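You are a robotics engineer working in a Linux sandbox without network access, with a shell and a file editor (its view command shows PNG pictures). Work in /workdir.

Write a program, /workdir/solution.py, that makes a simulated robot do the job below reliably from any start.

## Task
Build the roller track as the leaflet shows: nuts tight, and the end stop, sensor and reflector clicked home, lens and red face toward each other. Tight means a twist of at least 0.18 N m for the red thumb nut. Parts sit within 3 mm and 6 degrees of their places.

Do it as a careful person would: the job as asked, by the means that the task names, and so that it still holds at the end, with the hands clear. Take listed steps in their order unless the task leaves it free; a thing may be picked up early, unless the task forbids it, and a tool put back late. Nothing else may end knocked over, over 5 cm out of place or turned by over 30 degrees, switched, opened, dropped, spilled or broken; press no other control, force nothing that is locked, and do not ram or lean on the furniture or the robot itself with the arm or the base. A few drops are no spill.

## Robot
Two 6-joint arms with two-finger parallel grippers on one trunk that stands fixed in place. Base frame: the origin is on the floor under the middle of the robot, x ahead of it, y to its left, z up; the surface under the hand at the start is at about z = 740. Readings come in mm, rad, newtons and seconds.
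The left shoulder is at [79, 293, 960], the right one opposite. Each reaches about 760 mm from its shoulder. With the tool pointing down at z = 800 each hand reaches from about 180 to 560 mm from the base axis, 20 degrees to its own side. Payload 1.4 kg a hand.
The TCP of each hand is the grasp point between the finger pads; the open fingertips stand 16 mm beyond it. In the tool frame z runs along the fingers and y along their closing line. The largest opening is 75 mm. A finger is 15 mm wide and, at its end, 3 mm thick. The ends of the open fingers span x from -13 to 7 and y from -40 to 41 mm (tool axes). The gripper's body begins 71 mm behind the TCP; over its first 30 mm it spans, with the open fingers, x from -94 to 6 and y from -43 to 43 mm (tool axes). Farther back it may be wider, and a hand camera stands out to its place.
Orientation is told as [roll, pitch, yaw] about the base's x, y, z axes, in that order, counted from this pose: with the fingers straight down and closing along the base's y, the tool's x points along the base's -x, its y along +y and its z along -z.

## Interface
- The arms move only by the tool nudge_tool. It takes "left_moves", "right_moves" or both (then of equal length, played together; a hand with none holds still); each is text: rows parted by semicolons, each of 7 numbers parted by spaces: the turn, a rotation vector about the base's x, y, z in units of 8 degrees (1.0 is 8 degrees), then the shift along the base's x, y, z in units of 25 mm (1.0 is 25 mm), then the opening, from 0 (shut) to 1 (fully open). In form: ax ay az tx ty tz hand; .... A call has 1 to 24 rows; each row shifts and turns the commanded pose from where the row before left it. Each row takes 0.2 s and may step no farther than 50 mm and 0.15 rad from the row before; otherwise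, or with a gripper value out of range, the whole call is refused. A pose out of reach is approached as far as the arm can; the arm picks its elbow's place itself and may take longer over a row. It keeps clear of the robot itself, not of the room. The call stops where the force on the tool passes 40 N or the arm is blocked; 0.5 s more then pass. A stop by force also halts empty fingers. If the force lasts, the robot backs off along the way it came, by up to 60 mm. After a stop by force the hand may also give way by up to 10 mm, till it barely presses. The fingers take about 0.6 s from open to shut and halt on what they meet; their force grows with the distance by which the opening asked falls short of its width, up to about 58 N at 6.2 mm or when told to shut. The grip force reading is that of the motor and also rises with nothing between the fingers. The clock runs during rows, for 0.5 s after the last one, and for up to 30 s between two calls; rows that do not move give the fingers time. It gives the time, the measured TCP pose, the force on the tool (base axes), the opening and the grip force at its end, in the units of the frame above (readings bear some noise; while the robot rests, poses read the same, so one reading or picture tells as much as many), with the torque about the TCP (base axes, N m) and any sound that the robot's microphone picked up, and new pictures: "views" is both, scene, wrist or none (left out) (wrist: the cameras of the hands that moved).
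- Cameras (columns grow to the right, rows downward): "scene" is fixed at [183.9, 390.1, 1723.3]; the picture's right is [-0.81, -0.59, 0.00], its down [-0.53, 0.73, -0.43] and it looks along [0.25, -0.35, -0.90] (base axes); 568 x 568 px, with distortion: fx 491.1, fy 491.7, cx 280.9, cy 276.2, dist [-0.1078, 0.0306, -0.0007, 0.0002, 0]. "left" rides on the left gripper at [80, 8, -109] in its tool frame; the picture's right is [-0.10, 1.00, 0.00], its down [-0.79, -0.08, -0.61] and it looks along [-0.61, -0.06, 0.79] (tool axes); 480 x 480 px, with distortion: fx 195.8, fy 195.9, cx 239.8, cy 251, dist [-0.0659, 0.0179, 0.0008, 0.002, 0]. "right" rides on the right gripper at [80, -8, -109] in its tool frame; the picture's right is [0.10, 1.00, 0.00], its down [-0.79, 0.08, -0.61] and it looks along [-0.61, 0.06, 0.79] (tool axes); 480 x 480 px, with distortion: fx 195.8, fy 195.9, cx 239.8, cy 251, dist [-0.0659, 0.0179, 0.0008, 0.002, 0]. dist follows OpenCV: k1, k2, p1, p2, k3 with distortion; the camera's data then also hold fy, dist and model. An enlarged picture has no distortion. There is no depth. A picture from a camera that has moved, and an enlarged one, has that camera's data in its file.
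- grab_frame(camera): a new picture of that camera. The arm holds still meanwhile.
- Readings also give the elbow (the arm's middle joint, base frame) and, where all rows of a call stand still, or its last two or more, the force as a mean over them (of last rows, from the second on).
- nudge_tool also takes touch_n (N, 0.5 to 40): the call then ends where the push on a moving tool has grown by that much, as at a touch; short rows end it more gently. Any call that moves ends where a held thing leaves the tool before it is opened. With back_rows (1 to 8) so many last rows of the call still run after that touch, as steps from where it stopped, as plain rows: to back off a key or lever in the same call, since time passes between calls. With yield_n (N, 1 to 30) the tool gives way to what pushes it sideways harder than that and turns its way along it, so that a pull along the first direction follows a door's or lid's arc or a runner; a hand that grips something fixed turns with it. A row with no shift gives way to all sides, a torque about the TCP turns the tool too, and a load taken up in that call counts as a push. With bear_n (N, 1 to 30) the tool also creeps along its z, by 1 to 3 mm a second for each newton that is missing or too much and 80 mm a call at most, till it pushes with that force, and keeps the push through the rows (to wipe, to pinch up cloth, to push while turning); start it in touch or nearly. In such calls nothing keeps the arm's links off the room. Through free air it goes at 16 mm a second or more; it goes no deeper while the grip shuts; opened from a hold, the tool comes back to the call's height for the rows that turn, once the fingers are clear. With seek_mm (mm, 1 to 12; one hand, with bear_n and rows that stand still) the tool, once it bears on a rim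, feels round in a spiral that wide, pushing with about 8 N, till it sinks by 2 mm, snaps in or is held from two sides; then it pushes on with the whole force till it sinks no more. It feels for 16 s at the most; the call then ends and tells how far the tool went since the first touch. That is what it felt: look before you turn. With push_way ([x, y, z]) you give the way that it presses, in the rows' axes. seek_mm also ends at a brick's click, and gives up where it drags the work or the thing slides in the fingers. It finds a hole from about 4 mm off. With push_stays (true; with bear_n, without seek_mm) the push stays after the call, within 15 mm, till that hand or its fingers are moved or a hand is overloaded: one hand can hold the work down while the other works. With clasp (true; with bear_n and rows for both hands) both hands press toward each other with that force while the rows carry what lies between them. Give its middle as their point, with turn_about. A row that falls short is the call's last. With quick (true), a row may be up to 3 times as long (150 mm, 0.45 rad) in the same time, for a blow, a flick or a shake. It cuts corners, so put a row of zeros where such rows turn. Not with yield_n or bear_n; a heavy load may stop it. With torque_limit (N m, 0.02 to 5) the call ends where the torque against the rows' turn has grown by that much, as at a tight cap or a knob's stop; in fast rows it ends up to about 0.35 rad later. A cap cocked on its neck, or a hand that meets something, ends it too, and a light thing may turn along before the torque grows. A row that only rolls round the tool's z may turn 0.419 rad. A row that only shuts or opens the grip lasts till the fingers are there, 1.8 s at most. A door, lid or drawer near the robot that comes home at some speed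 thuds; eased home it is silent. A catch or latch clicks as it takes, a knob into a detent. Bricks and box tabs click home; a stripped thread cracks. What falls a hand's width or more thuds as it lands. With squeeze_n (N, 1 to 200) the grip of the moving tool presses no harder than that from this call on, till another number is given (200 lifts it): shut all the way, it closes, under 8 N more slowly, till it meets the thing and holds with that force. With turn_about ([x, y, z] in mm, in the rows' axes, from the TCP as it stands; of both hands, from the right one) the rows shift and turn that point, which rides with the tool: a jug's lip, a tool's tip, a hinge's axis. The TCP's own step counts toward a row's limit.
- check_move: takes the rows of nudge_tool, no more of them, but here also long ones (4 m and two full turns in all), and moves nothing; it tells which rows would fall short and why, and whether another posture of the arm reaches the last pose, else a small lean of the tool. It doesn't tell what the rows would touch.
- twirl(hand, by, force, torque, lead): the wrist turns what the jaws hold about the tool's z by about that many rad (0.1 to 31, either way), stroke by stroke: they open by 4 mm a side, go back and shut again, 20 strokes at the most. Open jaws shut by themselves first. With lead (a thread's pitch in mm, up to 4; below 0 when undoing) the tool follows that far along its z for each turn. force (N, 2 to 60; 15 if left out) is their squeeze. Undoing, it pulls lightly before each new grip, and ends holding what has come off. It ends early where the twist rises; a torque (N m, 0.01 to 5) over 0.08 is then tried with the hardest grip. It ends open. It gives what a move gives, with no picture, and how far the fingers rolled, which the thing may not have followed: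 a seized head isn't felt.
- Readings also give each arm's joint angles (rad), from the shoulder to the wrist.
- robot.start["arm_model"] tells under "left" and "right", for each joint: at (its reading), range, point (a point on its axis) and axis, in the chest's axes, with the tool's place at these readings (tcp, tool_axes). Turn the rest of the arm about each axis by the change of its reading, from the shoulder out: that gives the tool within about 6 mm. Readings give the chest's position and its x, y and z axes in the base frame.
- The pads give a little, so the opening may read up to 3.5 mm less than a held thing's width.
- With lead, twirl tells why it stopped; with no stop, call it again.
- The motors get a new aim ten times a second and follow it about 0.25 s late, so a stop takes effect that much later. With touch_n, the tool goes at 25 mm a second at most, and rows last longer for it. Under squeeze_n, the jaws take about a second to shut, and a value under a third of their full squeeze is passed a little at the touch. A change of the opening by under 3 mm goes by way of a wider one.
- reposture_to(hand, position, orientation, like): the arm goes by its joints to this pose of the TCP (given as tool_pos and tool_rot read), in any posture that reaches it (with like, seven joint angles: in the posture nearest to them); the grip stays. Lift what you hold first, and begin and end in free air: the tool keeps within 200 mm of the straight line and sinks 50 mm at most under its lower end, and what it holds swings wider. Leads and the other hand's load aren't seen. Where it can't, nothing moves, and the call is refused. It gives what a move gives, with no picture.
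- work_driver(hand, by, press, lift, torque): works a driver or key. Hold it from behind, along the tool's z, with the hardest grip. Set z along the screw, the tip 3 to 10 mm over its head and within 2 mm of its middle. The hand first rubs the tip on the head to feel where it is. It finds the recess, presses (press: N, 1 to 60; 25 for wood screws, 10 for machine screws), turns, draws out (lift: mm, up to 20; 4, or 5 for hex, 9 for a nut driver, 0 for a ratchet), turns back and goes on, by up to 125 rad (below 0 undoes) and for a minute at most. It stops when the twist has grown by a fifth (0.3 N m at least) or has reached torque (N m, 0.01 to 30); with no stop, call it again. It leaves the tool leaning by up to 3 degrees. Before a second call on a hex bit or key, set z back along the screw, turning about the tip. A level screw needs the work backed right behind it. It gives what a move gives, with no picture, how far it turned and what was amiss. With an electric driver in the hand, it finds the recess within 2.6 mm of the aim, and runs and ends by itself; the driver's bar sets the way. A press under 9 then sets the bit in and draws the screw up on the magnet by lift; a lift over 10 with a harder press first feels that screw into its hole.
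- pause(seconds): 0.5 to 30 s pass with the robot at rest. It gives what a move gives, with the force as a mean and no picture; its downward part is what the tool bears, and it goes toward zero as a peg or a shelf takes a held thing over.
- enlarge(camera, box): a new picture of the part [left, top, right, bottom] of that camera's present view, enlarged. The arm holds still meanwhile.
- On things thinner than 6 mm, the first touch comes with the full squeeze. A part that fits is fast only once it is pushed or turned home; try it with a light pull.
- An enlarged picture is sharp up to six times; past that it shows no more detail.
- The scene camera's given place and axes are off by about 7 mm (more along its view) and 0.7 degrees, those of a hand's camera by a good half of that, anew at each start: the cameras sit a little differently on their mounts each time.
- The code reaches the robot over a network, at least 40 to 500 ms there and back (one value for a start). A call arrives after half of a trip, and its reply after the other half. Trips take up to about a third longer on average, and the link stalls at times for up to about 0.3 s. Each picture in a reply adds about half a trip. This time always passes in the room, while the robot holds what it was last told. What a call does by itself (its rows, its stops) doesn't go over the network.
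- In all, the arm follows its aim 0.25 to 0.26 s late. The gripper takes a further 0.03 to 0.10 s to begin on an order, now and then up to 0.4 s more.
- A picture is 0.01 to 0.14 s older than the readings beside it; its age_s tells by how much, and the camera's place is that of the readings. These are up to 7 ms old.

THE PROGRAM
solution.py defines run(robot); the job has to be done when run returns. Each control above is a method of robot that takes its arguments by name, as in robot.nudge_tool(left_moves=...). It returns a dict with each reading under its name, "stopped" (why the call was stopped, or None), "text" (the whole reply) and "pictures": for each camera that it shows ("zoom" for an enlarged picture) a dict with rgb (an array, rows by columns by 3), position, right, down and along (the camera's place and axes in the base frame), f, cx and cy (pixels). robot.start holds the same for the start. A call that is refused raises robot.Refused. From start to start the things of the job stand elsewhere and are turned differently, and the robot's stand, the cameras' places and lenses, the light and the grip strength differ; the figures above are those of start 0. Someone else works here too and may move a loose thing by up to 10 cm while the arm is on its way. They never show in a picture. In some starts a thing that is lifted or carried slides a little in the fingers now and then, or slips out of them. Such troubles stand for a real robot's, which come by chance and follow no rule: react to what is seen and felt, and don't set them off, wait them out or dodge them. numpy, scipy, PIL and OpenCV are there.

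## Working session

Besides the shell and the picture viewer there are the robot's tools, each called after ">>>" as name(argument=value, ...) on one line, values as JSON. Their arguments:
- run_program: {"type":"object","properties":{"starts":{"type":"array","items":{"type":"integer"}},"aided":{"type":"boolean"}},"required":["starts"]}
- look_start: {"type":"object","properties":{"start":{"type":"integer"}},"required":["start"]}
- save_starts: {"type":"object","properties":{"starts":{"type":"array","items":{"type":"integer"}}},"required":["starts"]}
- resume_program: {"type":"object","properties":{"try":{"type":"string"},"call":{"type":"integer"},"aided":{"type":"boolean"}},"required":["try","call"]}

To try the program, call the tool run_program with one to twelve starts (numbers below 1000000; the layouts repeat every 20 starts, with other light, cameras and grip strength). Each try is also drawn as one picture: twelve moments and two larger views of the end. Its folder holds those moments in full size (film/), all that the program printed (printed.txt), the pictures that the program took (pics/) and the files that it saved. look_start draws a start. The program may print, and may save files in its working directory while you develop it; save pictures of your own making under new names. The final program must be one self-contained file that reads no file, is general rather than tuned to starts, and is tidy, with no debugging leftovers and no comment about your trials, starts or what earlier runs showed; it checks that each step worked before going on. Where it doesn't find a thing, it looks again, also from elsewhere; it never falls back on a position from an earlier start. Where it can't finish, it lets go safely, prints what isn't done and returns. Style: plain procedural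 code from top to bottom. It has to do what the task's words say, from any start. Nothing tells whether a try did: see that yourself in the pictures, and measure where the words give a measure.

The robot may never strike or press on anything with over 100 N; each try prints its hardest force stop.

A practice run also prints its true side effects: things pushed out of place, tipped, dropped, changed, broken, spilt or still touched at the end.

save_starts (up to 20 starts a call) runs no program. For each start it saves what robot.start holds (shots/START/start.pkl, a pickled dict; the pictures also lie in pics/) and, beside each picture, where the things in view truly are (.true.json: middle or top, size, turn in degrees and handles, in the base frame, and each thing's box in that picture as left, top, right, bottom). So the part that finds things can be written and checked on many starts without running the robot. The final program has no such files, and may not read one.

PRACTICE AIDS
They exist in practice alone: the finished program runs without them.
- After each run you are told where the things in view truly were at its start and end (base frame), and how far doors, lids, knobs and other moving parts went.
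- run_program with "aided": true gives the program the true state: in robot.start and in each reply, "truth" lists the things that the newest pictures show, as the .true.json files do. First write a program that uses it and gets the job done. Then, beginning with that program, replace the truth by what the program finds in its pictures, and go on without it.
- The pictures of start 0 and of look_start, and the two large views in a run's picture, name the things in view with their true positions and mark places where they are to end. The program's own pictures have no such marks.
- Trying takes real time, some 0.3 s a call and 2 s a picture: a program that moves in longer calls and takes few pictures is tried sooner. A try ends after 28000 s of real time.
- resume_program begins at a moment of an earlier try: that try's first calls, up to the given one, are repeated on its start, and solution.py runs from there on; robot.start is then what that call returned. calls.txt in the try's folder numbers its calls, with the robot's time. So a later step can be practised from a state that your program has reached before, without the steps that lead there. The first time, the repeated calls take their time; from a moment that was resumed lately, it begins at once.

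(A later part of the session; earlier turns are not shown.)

```bash
cd /workdir && cat src/d_vision.py src/e_belief.py
```

```text
# ---------------------------------------------------------------- pictures

SWELL = 0.3    # by so many pixels blur may make a thing look fatter or thinner


def ramp(x, low, high):
    return np.clip((x - low) / (high - low), 0, 1)


def log_colours(rgb):
    """Greenness, warmth and brightness of each pixel."""
    r, g, b = np.moveaxis(np.log(rgb.astype(np.float32) + 5), -1, 0)
    return g - (r + b) / 2, r - b, (r + g + b) / 3


def colour_cast(picture):
    """The camera's cast, told by the green table that fills much of the picture."""
    green, warm, light = log_colours(cv2.blur(picture['rgb'], (5, 5)))
    table = (green > 0.125) & (green < 0.45) & (np.abs(warm) < 0.5) & (light > 3.9)
    for _ in range(3):
        middle = np.median(green[table]), np.median(warm[table])
        table = (np.abs(green - middle[0]) < 0.06) & (np.abs(warm - middle[1]) < 0.1) & (light > 3.9)
    return middle[0] - 0.195, middle[1] + 0.09


def make_view(picture, cast):
    """A picture with its lens data and a soft map for each colour of the kit."""
    rgb = picture['rgb'].astype(np.float32)
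    green, warm, light = log_colours(cv2.GaussianBlur(rgb, (0, 0), 0.8))
    green, warm = green - cast[0], warm - cast[1]
    maps = np.zeros((HAND + 1,) + green.shape, np.float32)
    maps[GREEN] = ramp(green, 0.06, 0.15) * ramp(warm, -0.75, -0.4) * ramp(warm, 0.6, 0.3)
    table = (maps[GREEN] > 0.9) & (light > 3.8)
    light = light - (np.percentile(light[table], 70) if table.sum() > 3000 else 4.6)
    dull = ramp(np.abs(warm), 0.6, 0.35) * ramp(green, -0.25, -0.15)
    maps[BLACK] = ramp(light, -0.45, -0.9) * dull * ramp(green, 0.22, 0.12)
    maps[GREEN] *= 1 - maps[BLACK]
    maps[BLUE] = ramp(warm, -0.35, -0.9)
    strong = ramp(warm, 0.45, 1.0)
    hue = green / np.maximum(warm, 0.3)
    maps[YELLOW] = strong * ramp(hue, 0.14, 0.26)
    maps[RED] = ramp(warm, 0.3, 0.8) * ramp(hue, -0.08, -0.22)
    maps[ORANGE] = strong * ramp(hue, 0.26, 0.14) * ramp(hue, -0.22, -0.08) * ramp(warm, 0.7, 1.1)
    maps[WOOD] = ramp(warm, 0.12, 0.25) * ramp(warm, 1.0, 0.7) * ramp(np.abs(green - 0.03), 0.16, 0.08)
    maps[GREY] = ramp(np.abs(green), 0.15, 0.06) * ramp(np.abs(warm), 0.35, 0.2) * ramp(light, -0.9, -0.45)
    return {'rgb': rgb, 'maps': maps, 'light': light, 'f': np.array([picture['f'], picture.get('fy', picture['f'])]),
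            'centre': np.array([picture['cx'], picture['cy']]), 'dist': np.array(picture.get('dist', np.zeros(5)), float),
            'size': np.array(green.shape[::-1])}


def distort(xy, dist):
    k1, k2, p1, p2, k3 = dist
    x, y = xy[..., 0], xy[..., 1]
    r2 = x * x + y * y
    gain = 1 + r2 * (k1 + r2 * (k2 + r2 * k3))
    return np.stack([x * gain + 2 * p1 * x * y + p2 * (r2 + 2 * x * x), y * gain + p1 * (r2 + 2 * y * y) + 2 * p2 * x * y], -1)


def project(view, points):
    """Pixels of points that are given in the camera's frame."""
    xy = np.clip(points[..., :2] / np.maximum(points[..., 2:], 1e-3), -3, 3)
    return distort(xy, view['dist']) * view['f'] + view['centre']


def rays(view, pixels):
    seen = (np.asarray(pixels, float) - view['centre']) / view['f']
    xy = seen.copy()
    for _ in range(12 if view['dist'].any() else 0):
        xy = xy + 0.9 * (seen - distort(xy, view['dist']))
    return unit(np.concatenate([xy, np.ones(xy.shape[:-1] + (1,))], -1))


def inside(view, pixels, margin=3):
    return np.all((pixels > margin) & (pixels < view['size'] - 1 - margin), axis=-1)


def lookup(image, pixels):
    pixels = pixels.astype(np.float32)
    return cv2.remap(image, pixels[..., 0], pixels[..., 1], cv2.INTER_LINEAR, borderMode=cv2.BORDER_REPLICATE)


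def cast_rays(directions, bodies):
    """What rays from the camera hit first: distance, colour, surface normal and body number.

    bodies are pairs of a model and its pose in the camera's frame."""
    count = len(directions)
    depth, colour = np.full(count, 1e6), np.full(count, NOTHING)
    normal, owner = np.zeros((count, 3)), np.full(count, -1)
    for number, (model, T) in enumerate(bodies):
        origin, local = inverse(T)[:3, 3], directions @ T[:3, :3]
        for solid in model['solids']:
            to_centre = solid['centre'] - origin
            along = local @ to_centre
            near = np.nonzero((to_centre @ to_centre - along ** 2 < solid['reach'] ** 2) & (along > -solid['reach']))[0]
            if not len(near):
                continue
            d = local[near]
            if 'planes' in solid:
                n, offset = solid['planes'][:, :3], solid['planes'][:, 3]
                slope = d @ n.T
                t = -(n @ origin + offset) / np.where(np.abs(slope) < 1e-9, 1e-9, slope)
                entries = np.where(slope < 0, t, -1e9)
                face = entries.argmax(1)
                enter, leave = entries.max(1), np.where(slope >= 0, t, 1e9).min(1)
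                faces, shades = n[face], solid['colours'][face]
            else:
                axis = solid['axis']
                slope, height = d @ axis, to_centre @ axis
                slope = np.where(np.abs(slope) < 1e-9, 1e-9, slope)
                flat, centre = d - slope[:, None] * axis, to_centre - height * axis
                a, b = np.maximum((flat ** 2).sum(1), 1e-12), flat @ centre
                root = b * b - a * (centre @ centre - solid['radius'] ** 2)
                width = np.sqrt(np.maximum(root, 0)) / a
                cap, wall = height / slope - solid['half'] / np.abs(slope), b / a - width
                enter = np.maximum(cap, wall)
                leave = np.where(root > 0, np.minimum(height / slope + solid['half'] / np.abs(slope), b / a + width), -1)
                faces = np.where((cap > wall)[:, None], -np.sign(slope)[:, None] * axis, unit(flat * wall[:, None] - centre))
                shades = np.full(len(d), solid['colour'])
            hit = (enter < leave) & (enter > 0) & (enter < depth[near])
            rows = near[hit]
            depth[rows], colour[rows], owner[rows] = enter[hit], shades[hit], number
            normal[rows] = faces[hit] @ T[:3, :3].T
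    return depth, colour, normal, owner


def edge_samples(view, model, T, others, spacing):
    """Points on those edges of the model that the camera sees, with the colour on either side and the side that is outside."""
    points, tangents = [model['points']], [model['tangents']]
    eye = inverse(T)[:3, 3]
    for a, b, radius in model['tubes']:
        axis, length = unit(b - a), np.linalg.norm(b - a)
        out = eye - a - ((eye - a) @ axis) * axis
        lean = radius / max(np.linalg.norm(out), radius)
        along = np.arange(0.7, length - 0.5)[:, None]
        for sign in (1, -1):
            points.append(a + along * axis + radius * (lean * unit(out) + sign * np.sqrt(1 - lean ** 2) * np.cross(axis, unit(out))))
            tangents.append(np.tile(axis, (len(along), 1)))
    points, tangents = np.vstack(points), np.vstack(tangents)
    seen = apply(T, points)
    pixels = project(view, seen)
    step = project(view, apply(T, points + 0.1 * tangents)) - pixels
    length = np.where((seen[:, 2] > 10) & inside(view, pixels, 5), 10 * np.linalg.norm(step, axis=1), 0)
    keep = np.nonzero(np.diff(np.floor(np.cumsum(np.minimum(length, spacing)) / spacing), prepend=0) > 0)[0]
    points, tangents, seen, pixels = points[keep], tangents[keep], seen[keep], pixels[keep]
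    across = unit(step[keep])[:, ::-1] * [-1, 1]
    probes = pixels + np.array([-2.5, -0.3, 0.3, 2.5])[:, None, None] * across
    depth, colour, normal, owner = cast_rays(rays(view, probes).reshape(-1, 3), [(model, T)] + others)
    depth, colour, owner = (a.reshape(4, -1) for a in (depth, colour, owner))
    normal = normal.reshape(4, -1, 3)
    distance = np.linalg.norm(seen, axis=1)
    slack = 1.5 + 4 * distance / view['f'][0]
    clear = (depth[1:3].min(0) > distance - slack) & (depth[1:3].max(0) > distance - 0.5 * slack) & (owner[1:3] == 0).any(0)
    clear &= (colour[0] == colour[1]) & (colour[2] == colour[3]) & (colour != HAND).all(0)
    flat = ((normal[0] * normal[1]).sum(1) > 0.5) & ((normal[2] * normal[3]).sum(1) > 0.5)
    crease = flat & (((normal[1] * normal[2]).sum(1) < 0.8) | (np.abs(depth[1] - depth[2]) > 2 * slack))
    good = clear & ((colour[1] != colour[2]) | (crease & (colour[1] != GREEN) & (colour[1] != BLACK)))
    colour = np.where(np.isin(colour[1:3], (MARK, NOTHING)).any(0), MARK, colour[1:3])
    outside = (owner[1] == 0).astype(float) - (owner[2] == 0)
    return points[good], tangents[good], colour[0][good], colour[1][good], outside[good]


def colour_steps(view, places, before, after):
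    """How much each place has of the colour before an edge rather than the colour after it."""
    value = np.zeros(places.shape[:2], np.float32)
    for colours, sign in ((before, 1), (after, -1)):
        for colour in np.unique(colours):
            rows = colours == colour
            value[rows] += sign * lookup(view['maps'][colour], places[rows])
    return value


def find_edges(view, pixels, across, before, after, reach):
    """For each sample the offset (pixels) to the matching edge of the picture, and a weight."""
    span = int(reach) + 5
    offsets = np.arange(-span, span + 0.1, 0.5)
    places = pixels[:, None] + offsets[None, :, None] * across[:, None]
    sideways = 1.2 * across[:, None, ::-1] * [1, -1]
    profile = sum(lookup(view['rgb'], places + k * sideways) for k in (-1, 0, 1)) / 3
    value = colour_steps(view, places, before, after)
    step = sum(np.roll(value, k, 1) - np.roll(value, -k, 1) for k in (2, 4, 6)) / 3
    contrast = np.linalg.norm(np.roll(profile, -3, 1) - np.roll(profile, 3, 1), axis=2)
    same = before == after
    step = np.minimum(step, 1.2) * ramp(contrast, 3, 15) + 0.15 * ramp(contrast, 0, 150) * (step > 0.3)
    step[same] = 0.6 * contrast[same] / (contrast[same] + 12) if reach <= 3 else 0
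    step = np.where(np.abs(offsets) <= reach, step * (1 - 0.35 * (offsets / reach) ** 2), 0)
    best, rows = step.argmax(1), np.arange(len(pixels))
    strength = step[rows, best]
    for _ in range(2):
        window = np.clip(best[:, None] + np.arange(-5, 6), 0, len(offsets) - 1)
        local = profile[rows[:, None], window] ** 2.6    # blur is even in linear light
        slope = (np.diff(local, axis=1) * unit(local[:, -1] - local[:, 0])[:, None]).sum(2)
        slope = np.maximum(slope - 0.3 * slope.max(1, keepdims=True), 0) + 1e-6
        found = offsets[best] + (slope * np.arange(-2.25, 2.3, 0.5)).sum(1) / slope.sum(1)
        best = np.clip(np.round((found + span) * 2).astype(int), 0, len(offsets) - 1)
    return found, ramp(strength, 0.2, 0.6) * np.where(same, 0.5, 1) * inside(view, pixels + found[:, None] * across)


def edge_rows(view, T, points, tangents):
    """Pixels and normals of edge samples, and how a nudge of the body moves each along its normal."""
    seen = apply(T, points)
    pixels = project(view, seen)
    slopes = np.stack([project(view, seen + 0.01 * axis) - pixels for axis in np.eye(3)], -1) / 0.01
    across = unit(np.einsum('nij,nj->ni', slopes, tangents @ T[:3, :3].T))[:, ::-1] * [-1, 1]
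    linear = np.einsum('ni,nij->nj', across, slopes)
    return pixels, across, np.hstack([linear, np.cross(seen - T[:3, 3], linear)])


def best_slide(view, pixels, across, before, after, reach):
    """The shift in the picture that best lays the model's outline on the colours."""
    rows = np.nonzero(before != after)[0]
    rows = rows[::max(1, len(rows) // 150)]
    stride = max(1.5, reach / 16)
    grid = np.mgrid[-16:17, -16:17].reshape(2, -1).T * stride
    grid = grid[np.linalg.norm(grid, axis=1) <= reach]
    score = 0
    for sign in (-1, 1):
        places = (pixels[rows] + sign * (1.5 + stride) * across[rows])[:, None] + grid
        score = score - sign * (colour_steps(view, places, before[rows], after[rows]) * inside(view, places, 0)).mean(0)
    return grid[np.argmax(score * (1 - 0.3 * (grid ** 2).sum(1) / reach ** 2))]


def fit_model(view, model, guess, spread, others):
    """Fits a model's pose in the camera's frame, from a guess with the covariance spread.

    Gives the pose, the information that the picture alone holds about it, the middle and the number of the
    samples on the outline, the share of them that was found, that share for the worst way of moving,
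    and which samples of holes and marks were found."""
    T, prior = guess, np.linalg.inv(spread)
    spacing = np.clip(len(model['points']) * view['f'][0] / np.linalg.norm(T[:3, 3]) / 150, 2.5, 4)
    failed = {'pose': guess, 'information': np.zeros((6, 6)), 'middle': guess[:3, 3], 'count': 0, 'share': 0.0, 'support': 0.0, 'marks': []}
    points, tangents, before, after, outside = edge_samples(view, model, T, others, spacing)
    if (before != after).sum() < 8:
        return failed
    pixels, across, J = edge_rows(view, T, points, tangents)
    doubt = 2.5 * np.sqrt(np.mean(np.einsum('ni,ij,nj->n', J, spread, J)))
    if doubt > 5:
        slide = best_slide(view, pixels, across, before, after, min(1.3 * doubt, 130))
        weight = 20 / len(J) / max(1.5, doubt / 12) ** 2
        T = nudged(T, np.linalg.solve(weight * J.T @ J + prior, weight * J.T @ (across @ slide)))
    for reach in [r for r in (24, 16, 11, 8) if r < 0.6 * doubt] + [6, 4, 3, 2.5, 2]:
        if reach not in (4, 2.5):
            points, tangents, before, after, outside = edge_samples(view, model, T, others, spacing)
        if (before != after).sum() < 8:
            return failed
        pixels, across, J = edge_rows(view, T, points, tangents)
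        found, weight = find_edges(view, pixels, across, before, after, reach)
        noise = max(0.35, reach / 6)
        base = weight * min(spacing / 8, 60 / max(weight.sum(), 1)) / noise ** 2
        miss = found
        for width in (3, 2, 1.5, 1, 1):
            w = base / (1 + (miss / (1.5 * noise * width)) ** 2) ** 2
            swell = w * outside / (w @ outside ** 2 + 1 / SWELL ** 2)
            weighed = J * w[:, None] - np.outer(swell, (w * outside) @ J)
            H = weighed.T @ J
            d = np.linalg.solve(H + prior, weighed.T @ found + prior @ gap(guess, T))
            miss = found - J @ d - outside * (swell @ (found - J @ d))
        T = nudged(T, d)
    outline = before != after
    matched = (weight > 0.3) & (np.abs(miss) < 1.2)
    told = outline | (before == MARK)
    floor = 3 * np.diag(np.repeat((J ** 2).mean(0).reshape(2, 3).sum(1), 3))
    support = eigh(J[told & matched].T @ J[told & matched] + floor, J[told].T @ J[told] + floor, eigvals_only=True)[0]
    return {'pose': T, 'information': H, 'middle': apply(T, points).mean(0), 'count': int(outline.sum()),
            'share': matched[outline].mean(), 'support': support, 'marks': matched[before == MARK]}


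# ---------------------------------------------------------------- what the robot believes

# frames: for each name its parent, its pose there, its model and its six places in the covariance.
# A hand's pose follows from the joint readings, their backlash, steady offsets and a passing wobble.
frames, arms, session = {}, {}, {}
BACKLASH = np.array([35, 10, 8, 8, 10, 12]) * 1e-4
WOBBLE = 0.0028
VIEWS_KEPT = 16
LYING = (4, 4, 0.1, 0.001, 0.001, 0.04)
TUMBLED = (2.5, 2.5, 2.5, 0.08, 0.08, 0.08)
SLIDING = np.array([0.7, 0.03, 1, 0.0005, 0.02, 0.0005])
SEATED = (0.5, 0.5, 0.15, 0.001, 0.001, 0.003)
RANGE_ERROR = 0.015


def camera_mount(hand):
    return shift(80, 8 * SIDE[hand], -109) @ rot_z(5.71 * SIDE[hand]) @ rot_y(-37.7) @ rot_z(90)


def new_slot(sigmas):
    size = len(session['cov'])
    session['cov'] = np.pad(session['cov'], (0, 6))
    session['cov'][size:, size:] = np.diag(np.square(sigmas))
    return slice(size, size + 6)


def put(name, parent, pose, sigmas, model=None):
    """Enters a thing, or enters it anew, with errors of its own."""
    if name not in frames:
        frames[name] = {'slot': new_slot(sigmas), 'model': None}
    frames[name].update(parent=parent, pose=pose, model=model or frames[name]['model'])
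    slot = frames[name]['slot']
    session['cov'][slot] = session['cov'][:, slot] = 0
    doubt(name, sigmas)


def doubt(name, sigmas):
    slot = arms[name]['wobble slot'] if name in HANDS else frames[name]['slot']
    session['cov'][slot, slot] += np.diag(np.square(np.broadcast_to(sigmas, 6)))


def true_joints(hand):
    arm = arms[hand]
    return arm['read'] - arm['play'] * arm['backlash'] + arm['offsets'] + arm['wobble']


def where(name):
    if name is None:
        return np.eye(4)
    return forward(name, true_joints(name)) if name in HANDS else where(frames[name]['parent']) @ frames[name]['pose']


def relative(name, base):
    return inverse(where(base)) @ where(name)


def carried(slopes, start, end):
    """How a nudge of the pose start moves the pose end that rides on it."""
    return np.vstack([slopes[:3] + np.cross(slopes[3:].T, end[:3, 3] - start[:3, 3]).T, slopes[3:]])


def in_axes(T):
    return np.kron(np.eye(2), T[:3, :3])


def slopes_of(name):
    """How each error in the covariance nudges a frame."""
    slopes = np.zeros((6, len(session['cov'])))
    if name in HANDS:
        arm, J = arms[name], jacobian(name, true_joints(name))[1]
        slopes[:, arm['offsets slot']], slopes[:, arm['wobble slot']], slopes[:, arm['backlash slot']] = J, J, -J * arm['play']
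    elif name is not None:
        parent = frames[name]['parent']
        slopes = carried(slopes_of(parent), where(parent), where(name))
        slopes[:, frames[name]['slot']] += in_axes(where(parent))
    return slopes


def relative_slopes(name, base):
    return in_axes(where(base)).T @ (slopes_of(name) - carried(slopes_of(base), where(base), where(name)))


def sigmas_of(name, base='table'):
    slopes = relative_slopes(name, base)
    return np.sqrt(np.abs(np.diag(slopes @ session['cov'] @ slopes.T)))


def tie(name, parent, source=None):
    """Lets a frame ride on a parent, from where it (or source) is now and with the errors of that."""
    slopes, slot = relative_slopes(source or name, parent), frames[name]['slot']
    cross = slopes @ session['cov']
    own = cross @ slopes.T
    frames[name].update(pose=relative(source or name, parent), parent=parent)
    session['cov'][slot], session['cov'][:, slot] = cross, cross.T
    session['cov'][slot, slot] = own


def confine(name, pose, free):
    """Sets a frame to this pose, but for those of its six freedoms that are marked free."""
    slot = frames[name]['slot']
    frames[name]['pose'] = nudged(pose, gap(frames[name]['pose'], pose) * free)
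    session['cov'][slot] *= np.array(free)[:, None]
    session['cov'][:, slot] *= free


def absorb(slopes, information, pull):
    """The Kalman step for a measurement in information form."""
    cross = session['cov'] @ slopes.T
    gain = cross @ np.linalg.inv(np.eye(6) + information @ slopes @ cross)
    change = gain @ pull
    cov = session['cov'] - gain @ information @ cross.T
    session['cov'] = (cov + cov.T) / 2
    for frame in frames.values():
        frame['pose'] = nudged(frame['pose'], change[frame['slot']])
    for arm in arms.values():
        for error in ('offsets', 'wobble', 'backlash'):
            arm[error] = arm[error] + change[arm[error + ' slot']]


def read_joints(reply, hand):
    T = shift(*reply[hand + '_tool_pos'])
    T[:3, :3] = Rotation.from_euler('xyz', reply[hand + '_tool_rot']).as_matrix()
    return joints_for(hand, T @ TOOL_DOWN)


def take_readings(reply):
    for sound in re.findall(r'snap|click|pop', str(reply.get('heard', ''))):
        session['clicked'] = sound != 'pop'
    for hand, arm in arms.items():
        step = read_joints(reply, hand) - arm['read']
        arm['read'] = arm['read'] + step
        arm['play'] = np.clip(arm['play'] + step / np.maximum(arm['backlash'], 0.001), -1, 1)
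        arm['width'] = reply[hand + '_gripper_width']
        arm['force'] = np.array(reply[hand + '_wrist_force'])
        arm['twist'] = reply[hand + '_wrist_torque'][2]
        keep, slot = np.exp(-np.abs(step).sum() / 0.8), arm['wobble slot']
        arm['wobble'] = keep * arm['wobble']
        session['cov'][slot] *= keep
        session['cov'][:, slot] *= keep
        doubt(hand, np.hypot(WOBBLE * np.sqrt(1 - keep ** 2), np.clip(np.abs(step), 0.0003, 0.001)))
    return reply


def begin(robot):
    frames.clear()
    session.update(robot=robot, cov=np.zeros((0, 0)), casts={}, lenses={}, views=0, fitted={}, turned={}, faced=set(), lost={})
    put('table', None, shift(0, 0, TABLE - 1), (0, 0, 3, 0, 0, 0), table_model([(200, -900), (200, 900), (1200, -900), (1200, 900)]))
    for hand in HANDS:
        q = read_joints(robot.start, hand)
        arms[hand] = {'read': q, 'aim': q, 'opening': 75.0, 'holds': None, 'astray': False, 'loaded': False, 'weight': 0.0,
                      'way': np.zeros(6), 'sag': np.zeros(6), 'stick': STICTION, 'push': np.zeros(6),
                      'play': np.zeros(6), 'offsets': np.zeros(6), 'wobble': np.zeros(6),
                      'backlash': BACKLASH, 'backlash slot': new_slot(0.6 * BACKLASH),
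                      'offsets slot': new_slot([0.015, 0.015, 0.015, 0.045, 0.045, 0.045]), 'wobble slot': new_slot([WOBBLE] * 6)}
        put(hand + ' camera', hand, camera_mount(hand), (3.5, 3.5, 3.5, 0.005, 0.005, 0.005))
    take_readings(robot.start)


# ---------------------------------------------------------------- looking

def things(kind=''):
    return [name for name, frame in frames.items() if frame['model'] and name != 'table' and name.startswith(kind)]


def arm_bodies(hand, q, with_links=True):
    """Models and poses of the parts of an arm that can hide things."""
    T, points = chain(hand, q)[:2]
    links = new_model()
    for a, b in (*zip(points[1:4], points[2:5]), apply(T, [(90, 0, -100), (-44, 0, -150)])) if with_links else ():
        add_tube(links, a, b, 45, HAND, rings=(), sides=False)
    return [(hand_model(arms[hand]['width']), T), (links, np.eye(4))]


def view_from(hand, picture):
    """A view of a picture that a hand's camera has just taken; the place of the camera becomes a frame of its own."""
    view = make_view(picture, session['casts'][hand])
    session['views'] += 1
    frame = f"view {session['views'] % VIEWS_KEPT}"
    put(frame, None, np.eye(4), np.zeros(6))
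    tie(frame, None, hand + ' camera')
    to_camera = inverse(where(frame))
    view.update(hand=hand, frame=frame,
                bodies=[(model, to_camera @ T) for side in HANDS for model, T in arm_bodies(side, true_joints(side), side != hand)])
    return view


def snap(hand):
    picture = session['robot'].grab_frame(camera=hand)['pictures'][hand]
    if hand not in session['casts']:
        session['casts'][hand] = colour_cast(picture)
    view = view_from(hand, picture)
    session['lenses'][hand] = {'frame': hand + ' camera', **{key: view[key] for key in ('f', 'centre', 'dist', 'size')}}
    return view


def pixels_of(view, name, points):
    """Where a view shows points of a frame; those behind the camera are left out."""
    seen = apply(relative(name, view['frame']), points)
    return project(view, seen[seen[:, 2] > 0.3 * np.linalg.norm(seen, axis=1)])


def zoom(hand, name, margin=12):
    """An enlarged view of a thing, or None if it is out of the camera's sight."""
    lens = session['lenses'][hand]
    pixels = pixels_of(lens, name, frames[name]['model']['points'])
    pixels = pixels[inside(lens, pixels)]
    if not len(pixels):
        return None
    half = np.clip(np.ptp(pixels, axis=0).max() / 2 + margin, 40, 200)
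    middle = np.clip((pixels.min(0) + pixels.max(0)) / 2, half, lens['size'] - half)
    box = [int(round(v)) for v in (*(middle - half), *(middle + half))]
    return view_from(hand, session['robot'].enlarge(camera=hand, box=box)['pictures']['zoom'])


def surroundings(view, name):
    """What else the view shows.  Fingers that hold the thing are given by their true outline."""
    to_camera, holder = inverse(where(view['frame'])), frames[name]['parent']
    bodies = [(frames[thing]['model'], to_camera @ where(thing)) for thing in things() + ['table'] if thing != name]
    if holder in HANDS and holder != view['hand']:
        return bodies + [(gripper_model(arms[holder]['width']), to_camera @ where(holder))] + view['bodies'][2 * (holder == 'left'):][:2]
    return bodies + view['bodies']


def try_fit(view, name, model=None, others=None, slack=0.0):
    """Fits a thing in a view, without believing the result yet; slack (mm) widens the search."""
    guess, slopes = relative(name, view['frame']), relative_slopes(name, view['frame'])
    pixel = np.linalg.norm(guess[:3, 3]) / view['f'][0]
    search = 2 * slopes @ session['cov'] @ slopes.T + np.diag(np.repeat([0.5 * pixel, 0.002], 3) ** 2)
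    if slack:
        loose = slopes[:, frames[name]['slot']] * slack * play_of(name)
        search += loose @ loose.T
    fit = fit_model(view, model or frames[name]['model'], guess, search, surroundings(view, name) if others is None else others)
    move = gap(fit['pose'], guess)
    errors = np.diag(np.repeat([0.05 + 0.1 * pixel, 0.0007], 3) ** 2)
    errors[:3, :3] += RANGE_ERROR ** 2 * np.outer(fit['middle'], fit['middle'])
    soften = np.linalg.inv(np.eye(6) + fit['information'] @ errors)
    return {**fit, 'information': soften @ fit['information'], 'pull': soften @ (fit['information'] + np.linalg.inv(search)) @ move,
            'surprise': move @ np.linalg.solve(search, move), 'merit': fit['share'] + fit['support'], 'slack': slack}


def play_of(name):
    """The ways in which a thing may have shifted, for each mm."""
    parent = frames[name]['parent']
    return SLIDING if parent in HANDS else np.array([1, 1, 0, 0, 0, 0.004]) if parent == 'table' else np.repeat([1, 0.004], 3)


def measure(view, name, blame=None, slacks=(4, 10)):
    """Fits a thing in a view and takes the result over.  None: not in sight; False: not where expected.

    A surprise is laid on the thing, or on the frame blame."""
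    fixed = name in session['fitted']
    if fixed:
        put(name, 'plate', session['fitted'][name], SEATED)
    fit = try_fit(view, name)
    for slack in () if frames[name]['parent'] == 'plate' else slacks:
        if fit['count'] >= 10 and fit['merit'] < 1.45:
            wider = try_fit(view, name, slack=slack)
            fit = wider if wider['merit'] > fit['merit'] + 0.2 and wider['count'] > 0.6 * fit['count'] else fit
    note('fit', view, name, fit)
    if fit['count'] < 10:
        return None
    if fit['share'] < 0.6 or fit['support'] < 0.3 or (fixed and fit['surprise'] > 20):
        return False
    if fit['surprise'] > 20 or fit['slack']:
        doubt(blame or name, (fit['slack'] + np.sqrt(fit['surprise'] / 10)) * play_of(name))
    absorb(relative_slopes(name, view['frame']), fit['information'], fit['pull'])
    return True


def likeness(view, model, T, colour):
    """How well the head of a post at the pose T in the camera's frame tells where this colour shows and where not: 1 at best."""
    outline = project(view, apply(T, model['points'][model['points'][:, 2] > NECK]))
    low, high = np.maximum(outline.min(0), 0), np.minimum(outline.max(0), view['size'] - 1)
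    pixels = np.stack(np.meshgrid(*np.linspace(low, high, 60).T), -1).reshape(-1, 2)
    directions = rays(view, pixels)
    depth, shown, _, owner = cast_rays(directions, [(model, T)] + view['bodies'])
    head = (owner == 0) & (shown != MARK) & (apply(inverse(T), directions * depth[:, None])[:, 2] > NECK)
    wrong = np.abs(lookup(view['maps'][colour], pixels[None])[0] - (shown == colour))
    return 1 - sum(wrong[group].sum() / (group.sum() + 40) for group in (head & (shown == colour), head & (shown != colour)))


def measure_fingers(view):
    """Ties the camera to the fingers that it sees."""
    hand = view['hand']
    fit = try_fit(view, hand, finger_model(arms[hand]['width']), [])
    if fit['share'] > 0.7:
        absorb(relative_slopes(hand, view['frame']), fit['information'], fit['pull'])
```

```bash
cd /workdir && cat src/f_motion.py
```

```text
# ---------------------------------------------------------------- moving

STICTION = np.array([5, 14, 10, 7, 8, 8]) * 1e-3
STIFFNESS = np.array([80, 80, 80, 10, 10, 10]) * 1e3
SCATTER = np.array([25, 40, 40, 30, 25, 30]) * 1e-4
JOINT_STEP = np.array([0.09, 0.08, 0.09, 0.12, 0.12, 0.4])
TRAVEL_HEIGHT = 125.0


class Trouble(Exception):
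    """A step did not work out."""


def tool_pose(position, heading=0.0, pitch=0.0, roll=0.0):
    """Fingers down, then leaning forward by pitch, with forward turned to heading."""
    return shift(*position) @ rot_z(heading) @ rot_y(-pitch) @ rot_z(roll) @ TOOL_DOWN


def strain(hand, T):
    """How awkward a tool pose (or each of a stack) is for an arm: about 0 to 3, infinite where out of reach."""
    q = joints_for(hand, T) - arms[hand]['offsets']
    base, elbow, yaw = q[..., 0], q[..., 2], q[..., 4]
    spare = np.minimum(q - JOINT_LOW, JOINT_HIGH - q)[..., [1, 3, 4, 5]].min(-1)
    off_trunk = T[..., 0, 3] - 190 * T[..., 0, 2] - 235 + 0.6 * np.maximum(T[..., 2, 3] - 790, 0)
    cost = 2 * ramp(elbow, 1.1, 0.45) ** 2 + ramp(elbow, 2.2, 2.8) + ramp(spare, 0.3, 0.06) + 0.3 * np.abs(yaw - np.pi / 2)
    cost = cost + ramp(base, 0.7, 1.25) + ramp(off_trunk, 35, 0)
    return np.where((elbow < 0.45) | (elbow > 2.8) | (spare < 0.06) | (np.abs(base) > 1.25) | (off_trunk < 0), np.inf, cost)


def toward_shoulder(hand, T):
    return unit(np.array([60, 300 * SIDE[hand], T[2, 3]]) - T[:3, 3])


def raised(hand, T, height):
    """The tool pose T lifted, and drawn in, leant or rolled back as far as the arm's reach demands."""
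    back, unroll = toward_shoulder(hand, T), SIDE[hand] * np.sign(joints_for(hand, T)[5])
    for step in range(30):
        for lean, roll in ((0, 0), (step, 0), (step, step)):
            pose = nudged(T, np.r_[height * UP + 5 * step * back, 0.01 * lean * np.cross(UP, back)]) @ rot_z(roll * unroll)
            if strain(hand, pose) < 2.6 + 0.05 * step:
                return pose
    return shift(*height * (UP + back)) @ T


def line(hand, start, goal):
    """Joint angles along a straight line of the tool."""
    d = gap(goal, start)
    count = int(np.linalg.norm(d[:3]) / 8 + np.linalg.norm(d[3:]) / 0.05) + 1
    return [joints_for(hand, nudged(start, d * k / count)) for k in range(1, count + 1)]


def paced(hand, path, speed, rate):
    """The path from the present joints on, cut into rows that the arm can follow; speed and rate are in mm and rad a row."""
    corners = np.array([true_joints(hand), *path])
    fine = np.vstack([np.linspace(a, b, int(np.abs(b - a).max() / 0.03) + 1, endpoint=False)
                      for a, b in zip(corners, corners[1:])] + [corners[-1]])
    poses = [forward(hand, q) for q in fine]
    steps = np.array([gap(b, a) for a, b in zip(poses, poses[1:])])
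    slow = np.where(fine[1:, 2] < 0.9, 0.6, 1)
    cost = np.max([np.linalg.norm(steps[:, :3], axis=1) / speed, np.linalg.norm(steps[:, 3:], axis=1) / rate,
                   np.abs(np.diff(fine, axis=0) / JOINT_STEP).max(1) / slow], axis=0)
    clock = np.r_[0, np.cumsum(cost + 1e-9)]
    count = int(clock[-1]) + 1 + (clock[-1] > 0.5) + (clock[-1] > 3)
    shares = np.minimum(np.minimum(np.arange(1, count + 1) * 0.5, np.arange(count, 0, -1) * 0.4), 1)
    times = np.cumsum(shares) / shares.sum() * clock[-1]
    return np.stack([np.interp(times, clock, fine[:, j]) for j in range(6)], 1)


def weight_lead(hand, q):
    return arms[hand]['weight'] * jacobian(hand, q)[1][2] / STIFFNESS


def aims_for(hand, rows, push):
    """The commands that take the true joints through these rows, against stiction and backlash, and build up a push."""
    arm, aims = arms[hand], []
    moved_to, aim = true_joints(hand), arm['aim'] - arm['push']
    for k, q in enumerate(rows, 1):
        moving = np.abs(q - moved_to) > 0.0006
        arm['way'] = np.where(moving, np.sign(q - moved_to), 0 if arm['loaded'] else arm['way'])
        fresh = q - arm['offsets'] - arm['wobble'] + arm['sag'] + weight_lead(hand, q)
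        fresh += np.where(moving, arm['way'] * (arm['stick'] + arm['backlash']), arm['play'] * arm['backlash'])
        aim = np.where(moving | arm['loaded'], fresh, aim)
        moved_to, arm['loaded'] = np.where(moving, q, moved_to), False
        aims.append(aim + arm['push'] + (push - arm['push']) * k / len(rows))
    arm['push'] = push
    return aims


def rows_for(hand, aims, opening=None, quick=False):
    arm, rows = arms[hand], []
    opening = arm['opening'] if opening is None else opening
    for aim in aims:
        aim = np.clip(aim, JOINT_LOW + [0, 0, 0.12, 0, 0, 0], JOINT_HIGH)
        d = gap(forward(hand, aim), forward(hand, arm['aim']))
        parts = int(max(np.linalg.norm(d[:3]) / 49, np.linalg.norm(d[3:]) / (0.44 if quick else 0.148))) + 1
        rows += [np.r_[np.degrees(d[3:]) / 8 / parts, d[:3] / 25 / parts, opening / 75]] * parts
        arm['aim'] = aim
    return rows


def lose_aim(hand):
    """The robot has shifted its command by itself, to about where the tool is."""
    arms[hand].update(aim=arms[hand]['read'], push=np.zeros(6), astray=True)


def restate_aim(hand):
    """Gives the command outright, which rows cannot do."""
    q = arms[hand]['aim']
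    T = forward(hand, q) @ TOOL_DOWN
    try:
        reply = take_readings(session['robot'].reposture_to(hand=hand, position=T[:3, 3].tolist(), like=np.insert(q, 2, 0).tolist(),
                                                            orientation=Rotation.from_matrix(T[:3, :3]).as_euler('xyz').tolist()))
    except session['robot'].Refused:
        return
    arms[hand]['astray'] = False
    if reply['stopped']:
        lose_aim(hand)


def take_back(hand, rows):
    """These rows were not played after all."""
    T = forward(hand, arms[hand]['aim'])
    for row in rows[::-1]:
        T = nudged(T, -np.r_[25 * row[3:6], np.radians(8 * row[:3])])
    arms[hand].update(aim=joints_for(hand, T), astray=True, loaded=True)


def has_slipped_out(hand):
    return arms[hand]['holds'] and arms[hand]['width'] < arms[hand]['grip']['width'] - 5.5


def play(rows, **options):
    """Sends rows for one hand or both."""
    count = max(len(r) for r in rows.values())
    rows = {hand: r + [np.r_[np.zeros(6), r[-1][6]]] * (count - len(r)) for hand, r in rows.items()}
    for first in range(0, count, 24):
        texts = {hand + '_moves': ';'.join(' '.join(f'{v:.5f}' for v in row) for row in r[first:first + 24])
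                 for hand, r in rows.items()}
        try:
            reply = take_readings(session['robot'].nudge_tool(**texts, **options))
        except session['robot'].Refused as refusal:
            for hand in rows:
                take_back(hand, rows[hand][first:])
            raise Trouble(f'a move was refused: {refusal}') from None
        short = re.search(r'out of reach.*?row (\d+)', reply['text'])
        for hand in rows:
            arms[hand]['opening'] = 75 * rows[hand][0][6]
            if reply['stopped']:
                lose_aim(hand)
            elif short:
                take_back(hand, rows[hand][first + int(short[1]) - 1:])
        if short or reply['stopped']:
            raise Trouble('the arm did not get there: ' + (reply['stopped'] or short[0]))
        if any(has_slipped_out(hand) for hand in HANDS):
            raise Trouble('a part has slipped out')


def learn_lag(hand, before, goal):
    """Learns from an arrival in free air how far each joint stays behind its command."""
    arm = arms[hand]
    if arm['astray'] or np.linalg.norm(gap(where(hand), forward(hand, goal)).reshape(2, 3), axis=1) @ (1, 100) > 9:
        arm.update(aim=arm['aim'] - arm['sag'], sag=np.zeros(6))
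        restate_aim(hand)
        return
    short = np.clip(goal - true_joints(hand), -0.015, 0.015) * (np.abs(goal - before) > 0.0006)
    arm['sag'] = np.clip(arm['sag'] + (0.25 + 0.4 * ramp(np.abs(goal - before).sum(), 0.1, 1)) * short, -0.02, 0.02)
    arm['stick'] = np.clip(arm['stick'] + 0.15 * short * arm['way'], 0.3 * STICTION, 2.5 * STICTION)


def follow(paths, speed=36, opening=None, pushes=None, rate=0.11):
    """Takes hands along joint paths.  Where they touch something, pushes gives what each joint is to lead by."""
    rows, before, quick = {}, {}, rate > 0.14
    for hand, path in paths.items():
        before[hand] = true_joints(hand)
        aims = aims_for(hand, paced(hand, path, speed, rate), pushes[hand] if pushes else np.zeros(6))
        rows[hand] = rows_for(hand, aims + aims[-1:], opening, quick)
        arms[hand]['loaded'] = bool(pushes)
    play(rows, **({'quick': True} if quick else {}))
    for hand, path in paths.items():
        note('arrive', hand, before[hand], path[-1], pushes)
        if not pushes:
            learn_lag(hand, before[hand], path[-1])


def push_for(hand, force, point=None):
    """What the joints have to lead by for the tool to push with this force at a point."""
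    T, J = jacobian(hand, true_joints(hand))
    lever = np.zeros(3) if point is None else point - T[:3, 3]
    return J.T @ np.r_[force, np.cross(lever, force)] / STIFFNESS


def slide(hand, goal, speed=12, force=None, point=None):
    follow({hand: line(hand, where(hand), goal)}, speed, pushes=None if force is None else {hand: push_for(hand, force, point)})


def settle(hand, goal, points, tolerance, upright=0.4, tries=4):
    """Brings points that ride on the tool to where the tool pose goal has them.  Tells whether they are there.

    A joint that breaks loose overshoots a little, so as few joints are moved as will do."""
    weights = np.r_[1, 1, upright, 25, 25, 25]
    for attempt in range(tries + 1):
        q = true_joints(hand)
        T, J = jacobian(hand, q)
        misses = np.array([weights * gap(goal @ shift(*point), T @ shift(*point)) for point in points])
        close = np.linalg.norm(misses, axis=1).max() < tolerance
        if close or attempt == tries:
            return close
        slopes, best = np.vstack([weights[:, None] * carried(J, T, T @ shift(*point)) for point in points]), np.inf
        for chosen in list(product((0, 1), repeat=6))[1:]:
            A = slopes * chosen
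            step = np.linalg.solve(A.T @ A + 100 * np.eye(6), A.T @ misses.ravel())
            expected = np.sum((misses.ravel() - A @ step) ** 2) + np.sum((A * SCATTER) ** 2)
            if expected < best and np.abs(step) @ chosen > 0.0007:
                best, aim = expected, q + step
        follow({hand: [aim]}, 12)


def relax(hands):
    follow({hand: [true_joints(hand)] for hand in hands}, pushes={hand: np.zeros(6) for hand in hands})


def set_fingers(openings, **options):
    play({hand: rows_for(hand, [arms[hand]['aim']] * 2, opening) for hand, opening in openings.items()}, **options)


def out_of(T, length):
    """The tool pose T drawn upward in the plane of the pads."""
    return shift(*length * unit(UP - T[2, 1] * T[:3, 1])) @ T


def at_travel_height(hand, T):
    points = [(0, 0, 18), (95, 0, -94), (95, 0, -124)]
    if arms[hand]['holds']:
        points = np.vstack([points, apply(relative(arms[hand]['holds'], hand), frames[arms[hand]['holds']]['model']['points'])])
    return raised(hand, T, max(0, TABLE + TRAVEL_HEIGHT - apply(T, points)[:, 2].min()))


def route(hand, goal):
    """A path to a tool pose: straight if that is close by, else up, across and down."""
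    now = where(hand)
    d = gap(goal, now)
    if np.linalg.norm(d[:2]) < 25 and np.abs(joints_for(hand, goal) - true_joints(hand))[4:].max() < 0.25:
        return line(hand, now, goal)
    top = at_travel_height(hand, goal)
    return line(hand, now, at_travel_height(hand, now)) + [joints_for(hand, top)] + line(hand, top, goal)


def rest_pose(hand):
    return tool_pose((300, 450 * SIDE[hand], 960), 20 * SIDE[hand], 10)


def stand_aside(hand):
    if np.linalg.norm(gap(rest_pose(hand), where(hand))[:3]) > 40:
        follow({hand: route(hand, rest_pose(hand))})


def other(hand):
    return HANDS[hand == 'left']


def skeleton(hand, q):
    """Points along an arm and through its hand."""
    T, joints = chain(hand, q)[:2]
    corners = np.vstack([joints[2:5], apply(T, [(-44, 0, -90), (0, 0, 0), (80, 0, -109)])])
    return np.vstack([np.linspace(a, b, 7) for a, b in zip(corners, corners[1:])])


def travel(hand, goal, opening=None):
    stand_aside(other(hand))
    follow({hand: route(hand, goal)}, opening=opening)


def reach_of(hand, point):
    return np.hypot(point[0] - 60, point[1] - 300 * SIDE[hand])


def reach_to(point):
    return min(reach_of(hand, point) for hand in HANDS)


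def camera_poses(hand, target, dips, distances):
    """Places of a hand's camera, and its tool poses in free air, from which the target shows above the fingertips."""
    poses = np.array([tool_pose(target - distance * (rot_z(heading) @ rot_y(dip))[:3, 0], heading, 90 - dip, roll)
                      for heading in range(0, 360, 15) for dip in dips for distance in distances for roll in (0, 45, -45)])
    eyes, poses = poses[:, :3, 3], poses @ rot_y(12) @ shift(-80, 0, 109)
    usable = (poses[:, 2, 3] > TABLE + TRAVEL_HEIGHT + 18) & (eyes[:, 0] > 200) & (strain(hand, poses) < 1.5)
    return eyes[usable], poses[usable]


def viewpoints(target, count):
    """The nearer hand, and tool poses from which it looks down on the target from different sides."""
    hand = min(HANDS, key=lambda hand: reach_of(hand, target) + 200 * bool(arms[hand]['holds']))
    eyes, poses = camera_poses(hand, target, (30, 38, 46, 55, 65, 78), (290, 350, 430, 520))
    ways, apart, chosen = unit(eyes - target), 0.7, []
    merits = ways[:, 2] - np.linalg.norm(eyes - target, axis=1) / 900 - 0.2 * strain(hand, poses)
    for _ in range(count if len(poses) else 0):
        chosen.append(np.argmax(merits + 1.5 * apart))
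        apart = np.minimum(apart, np.linalg.norm(ways - ways[chosen[-1]], axis=1))
    return hand, poses[chosen]
```

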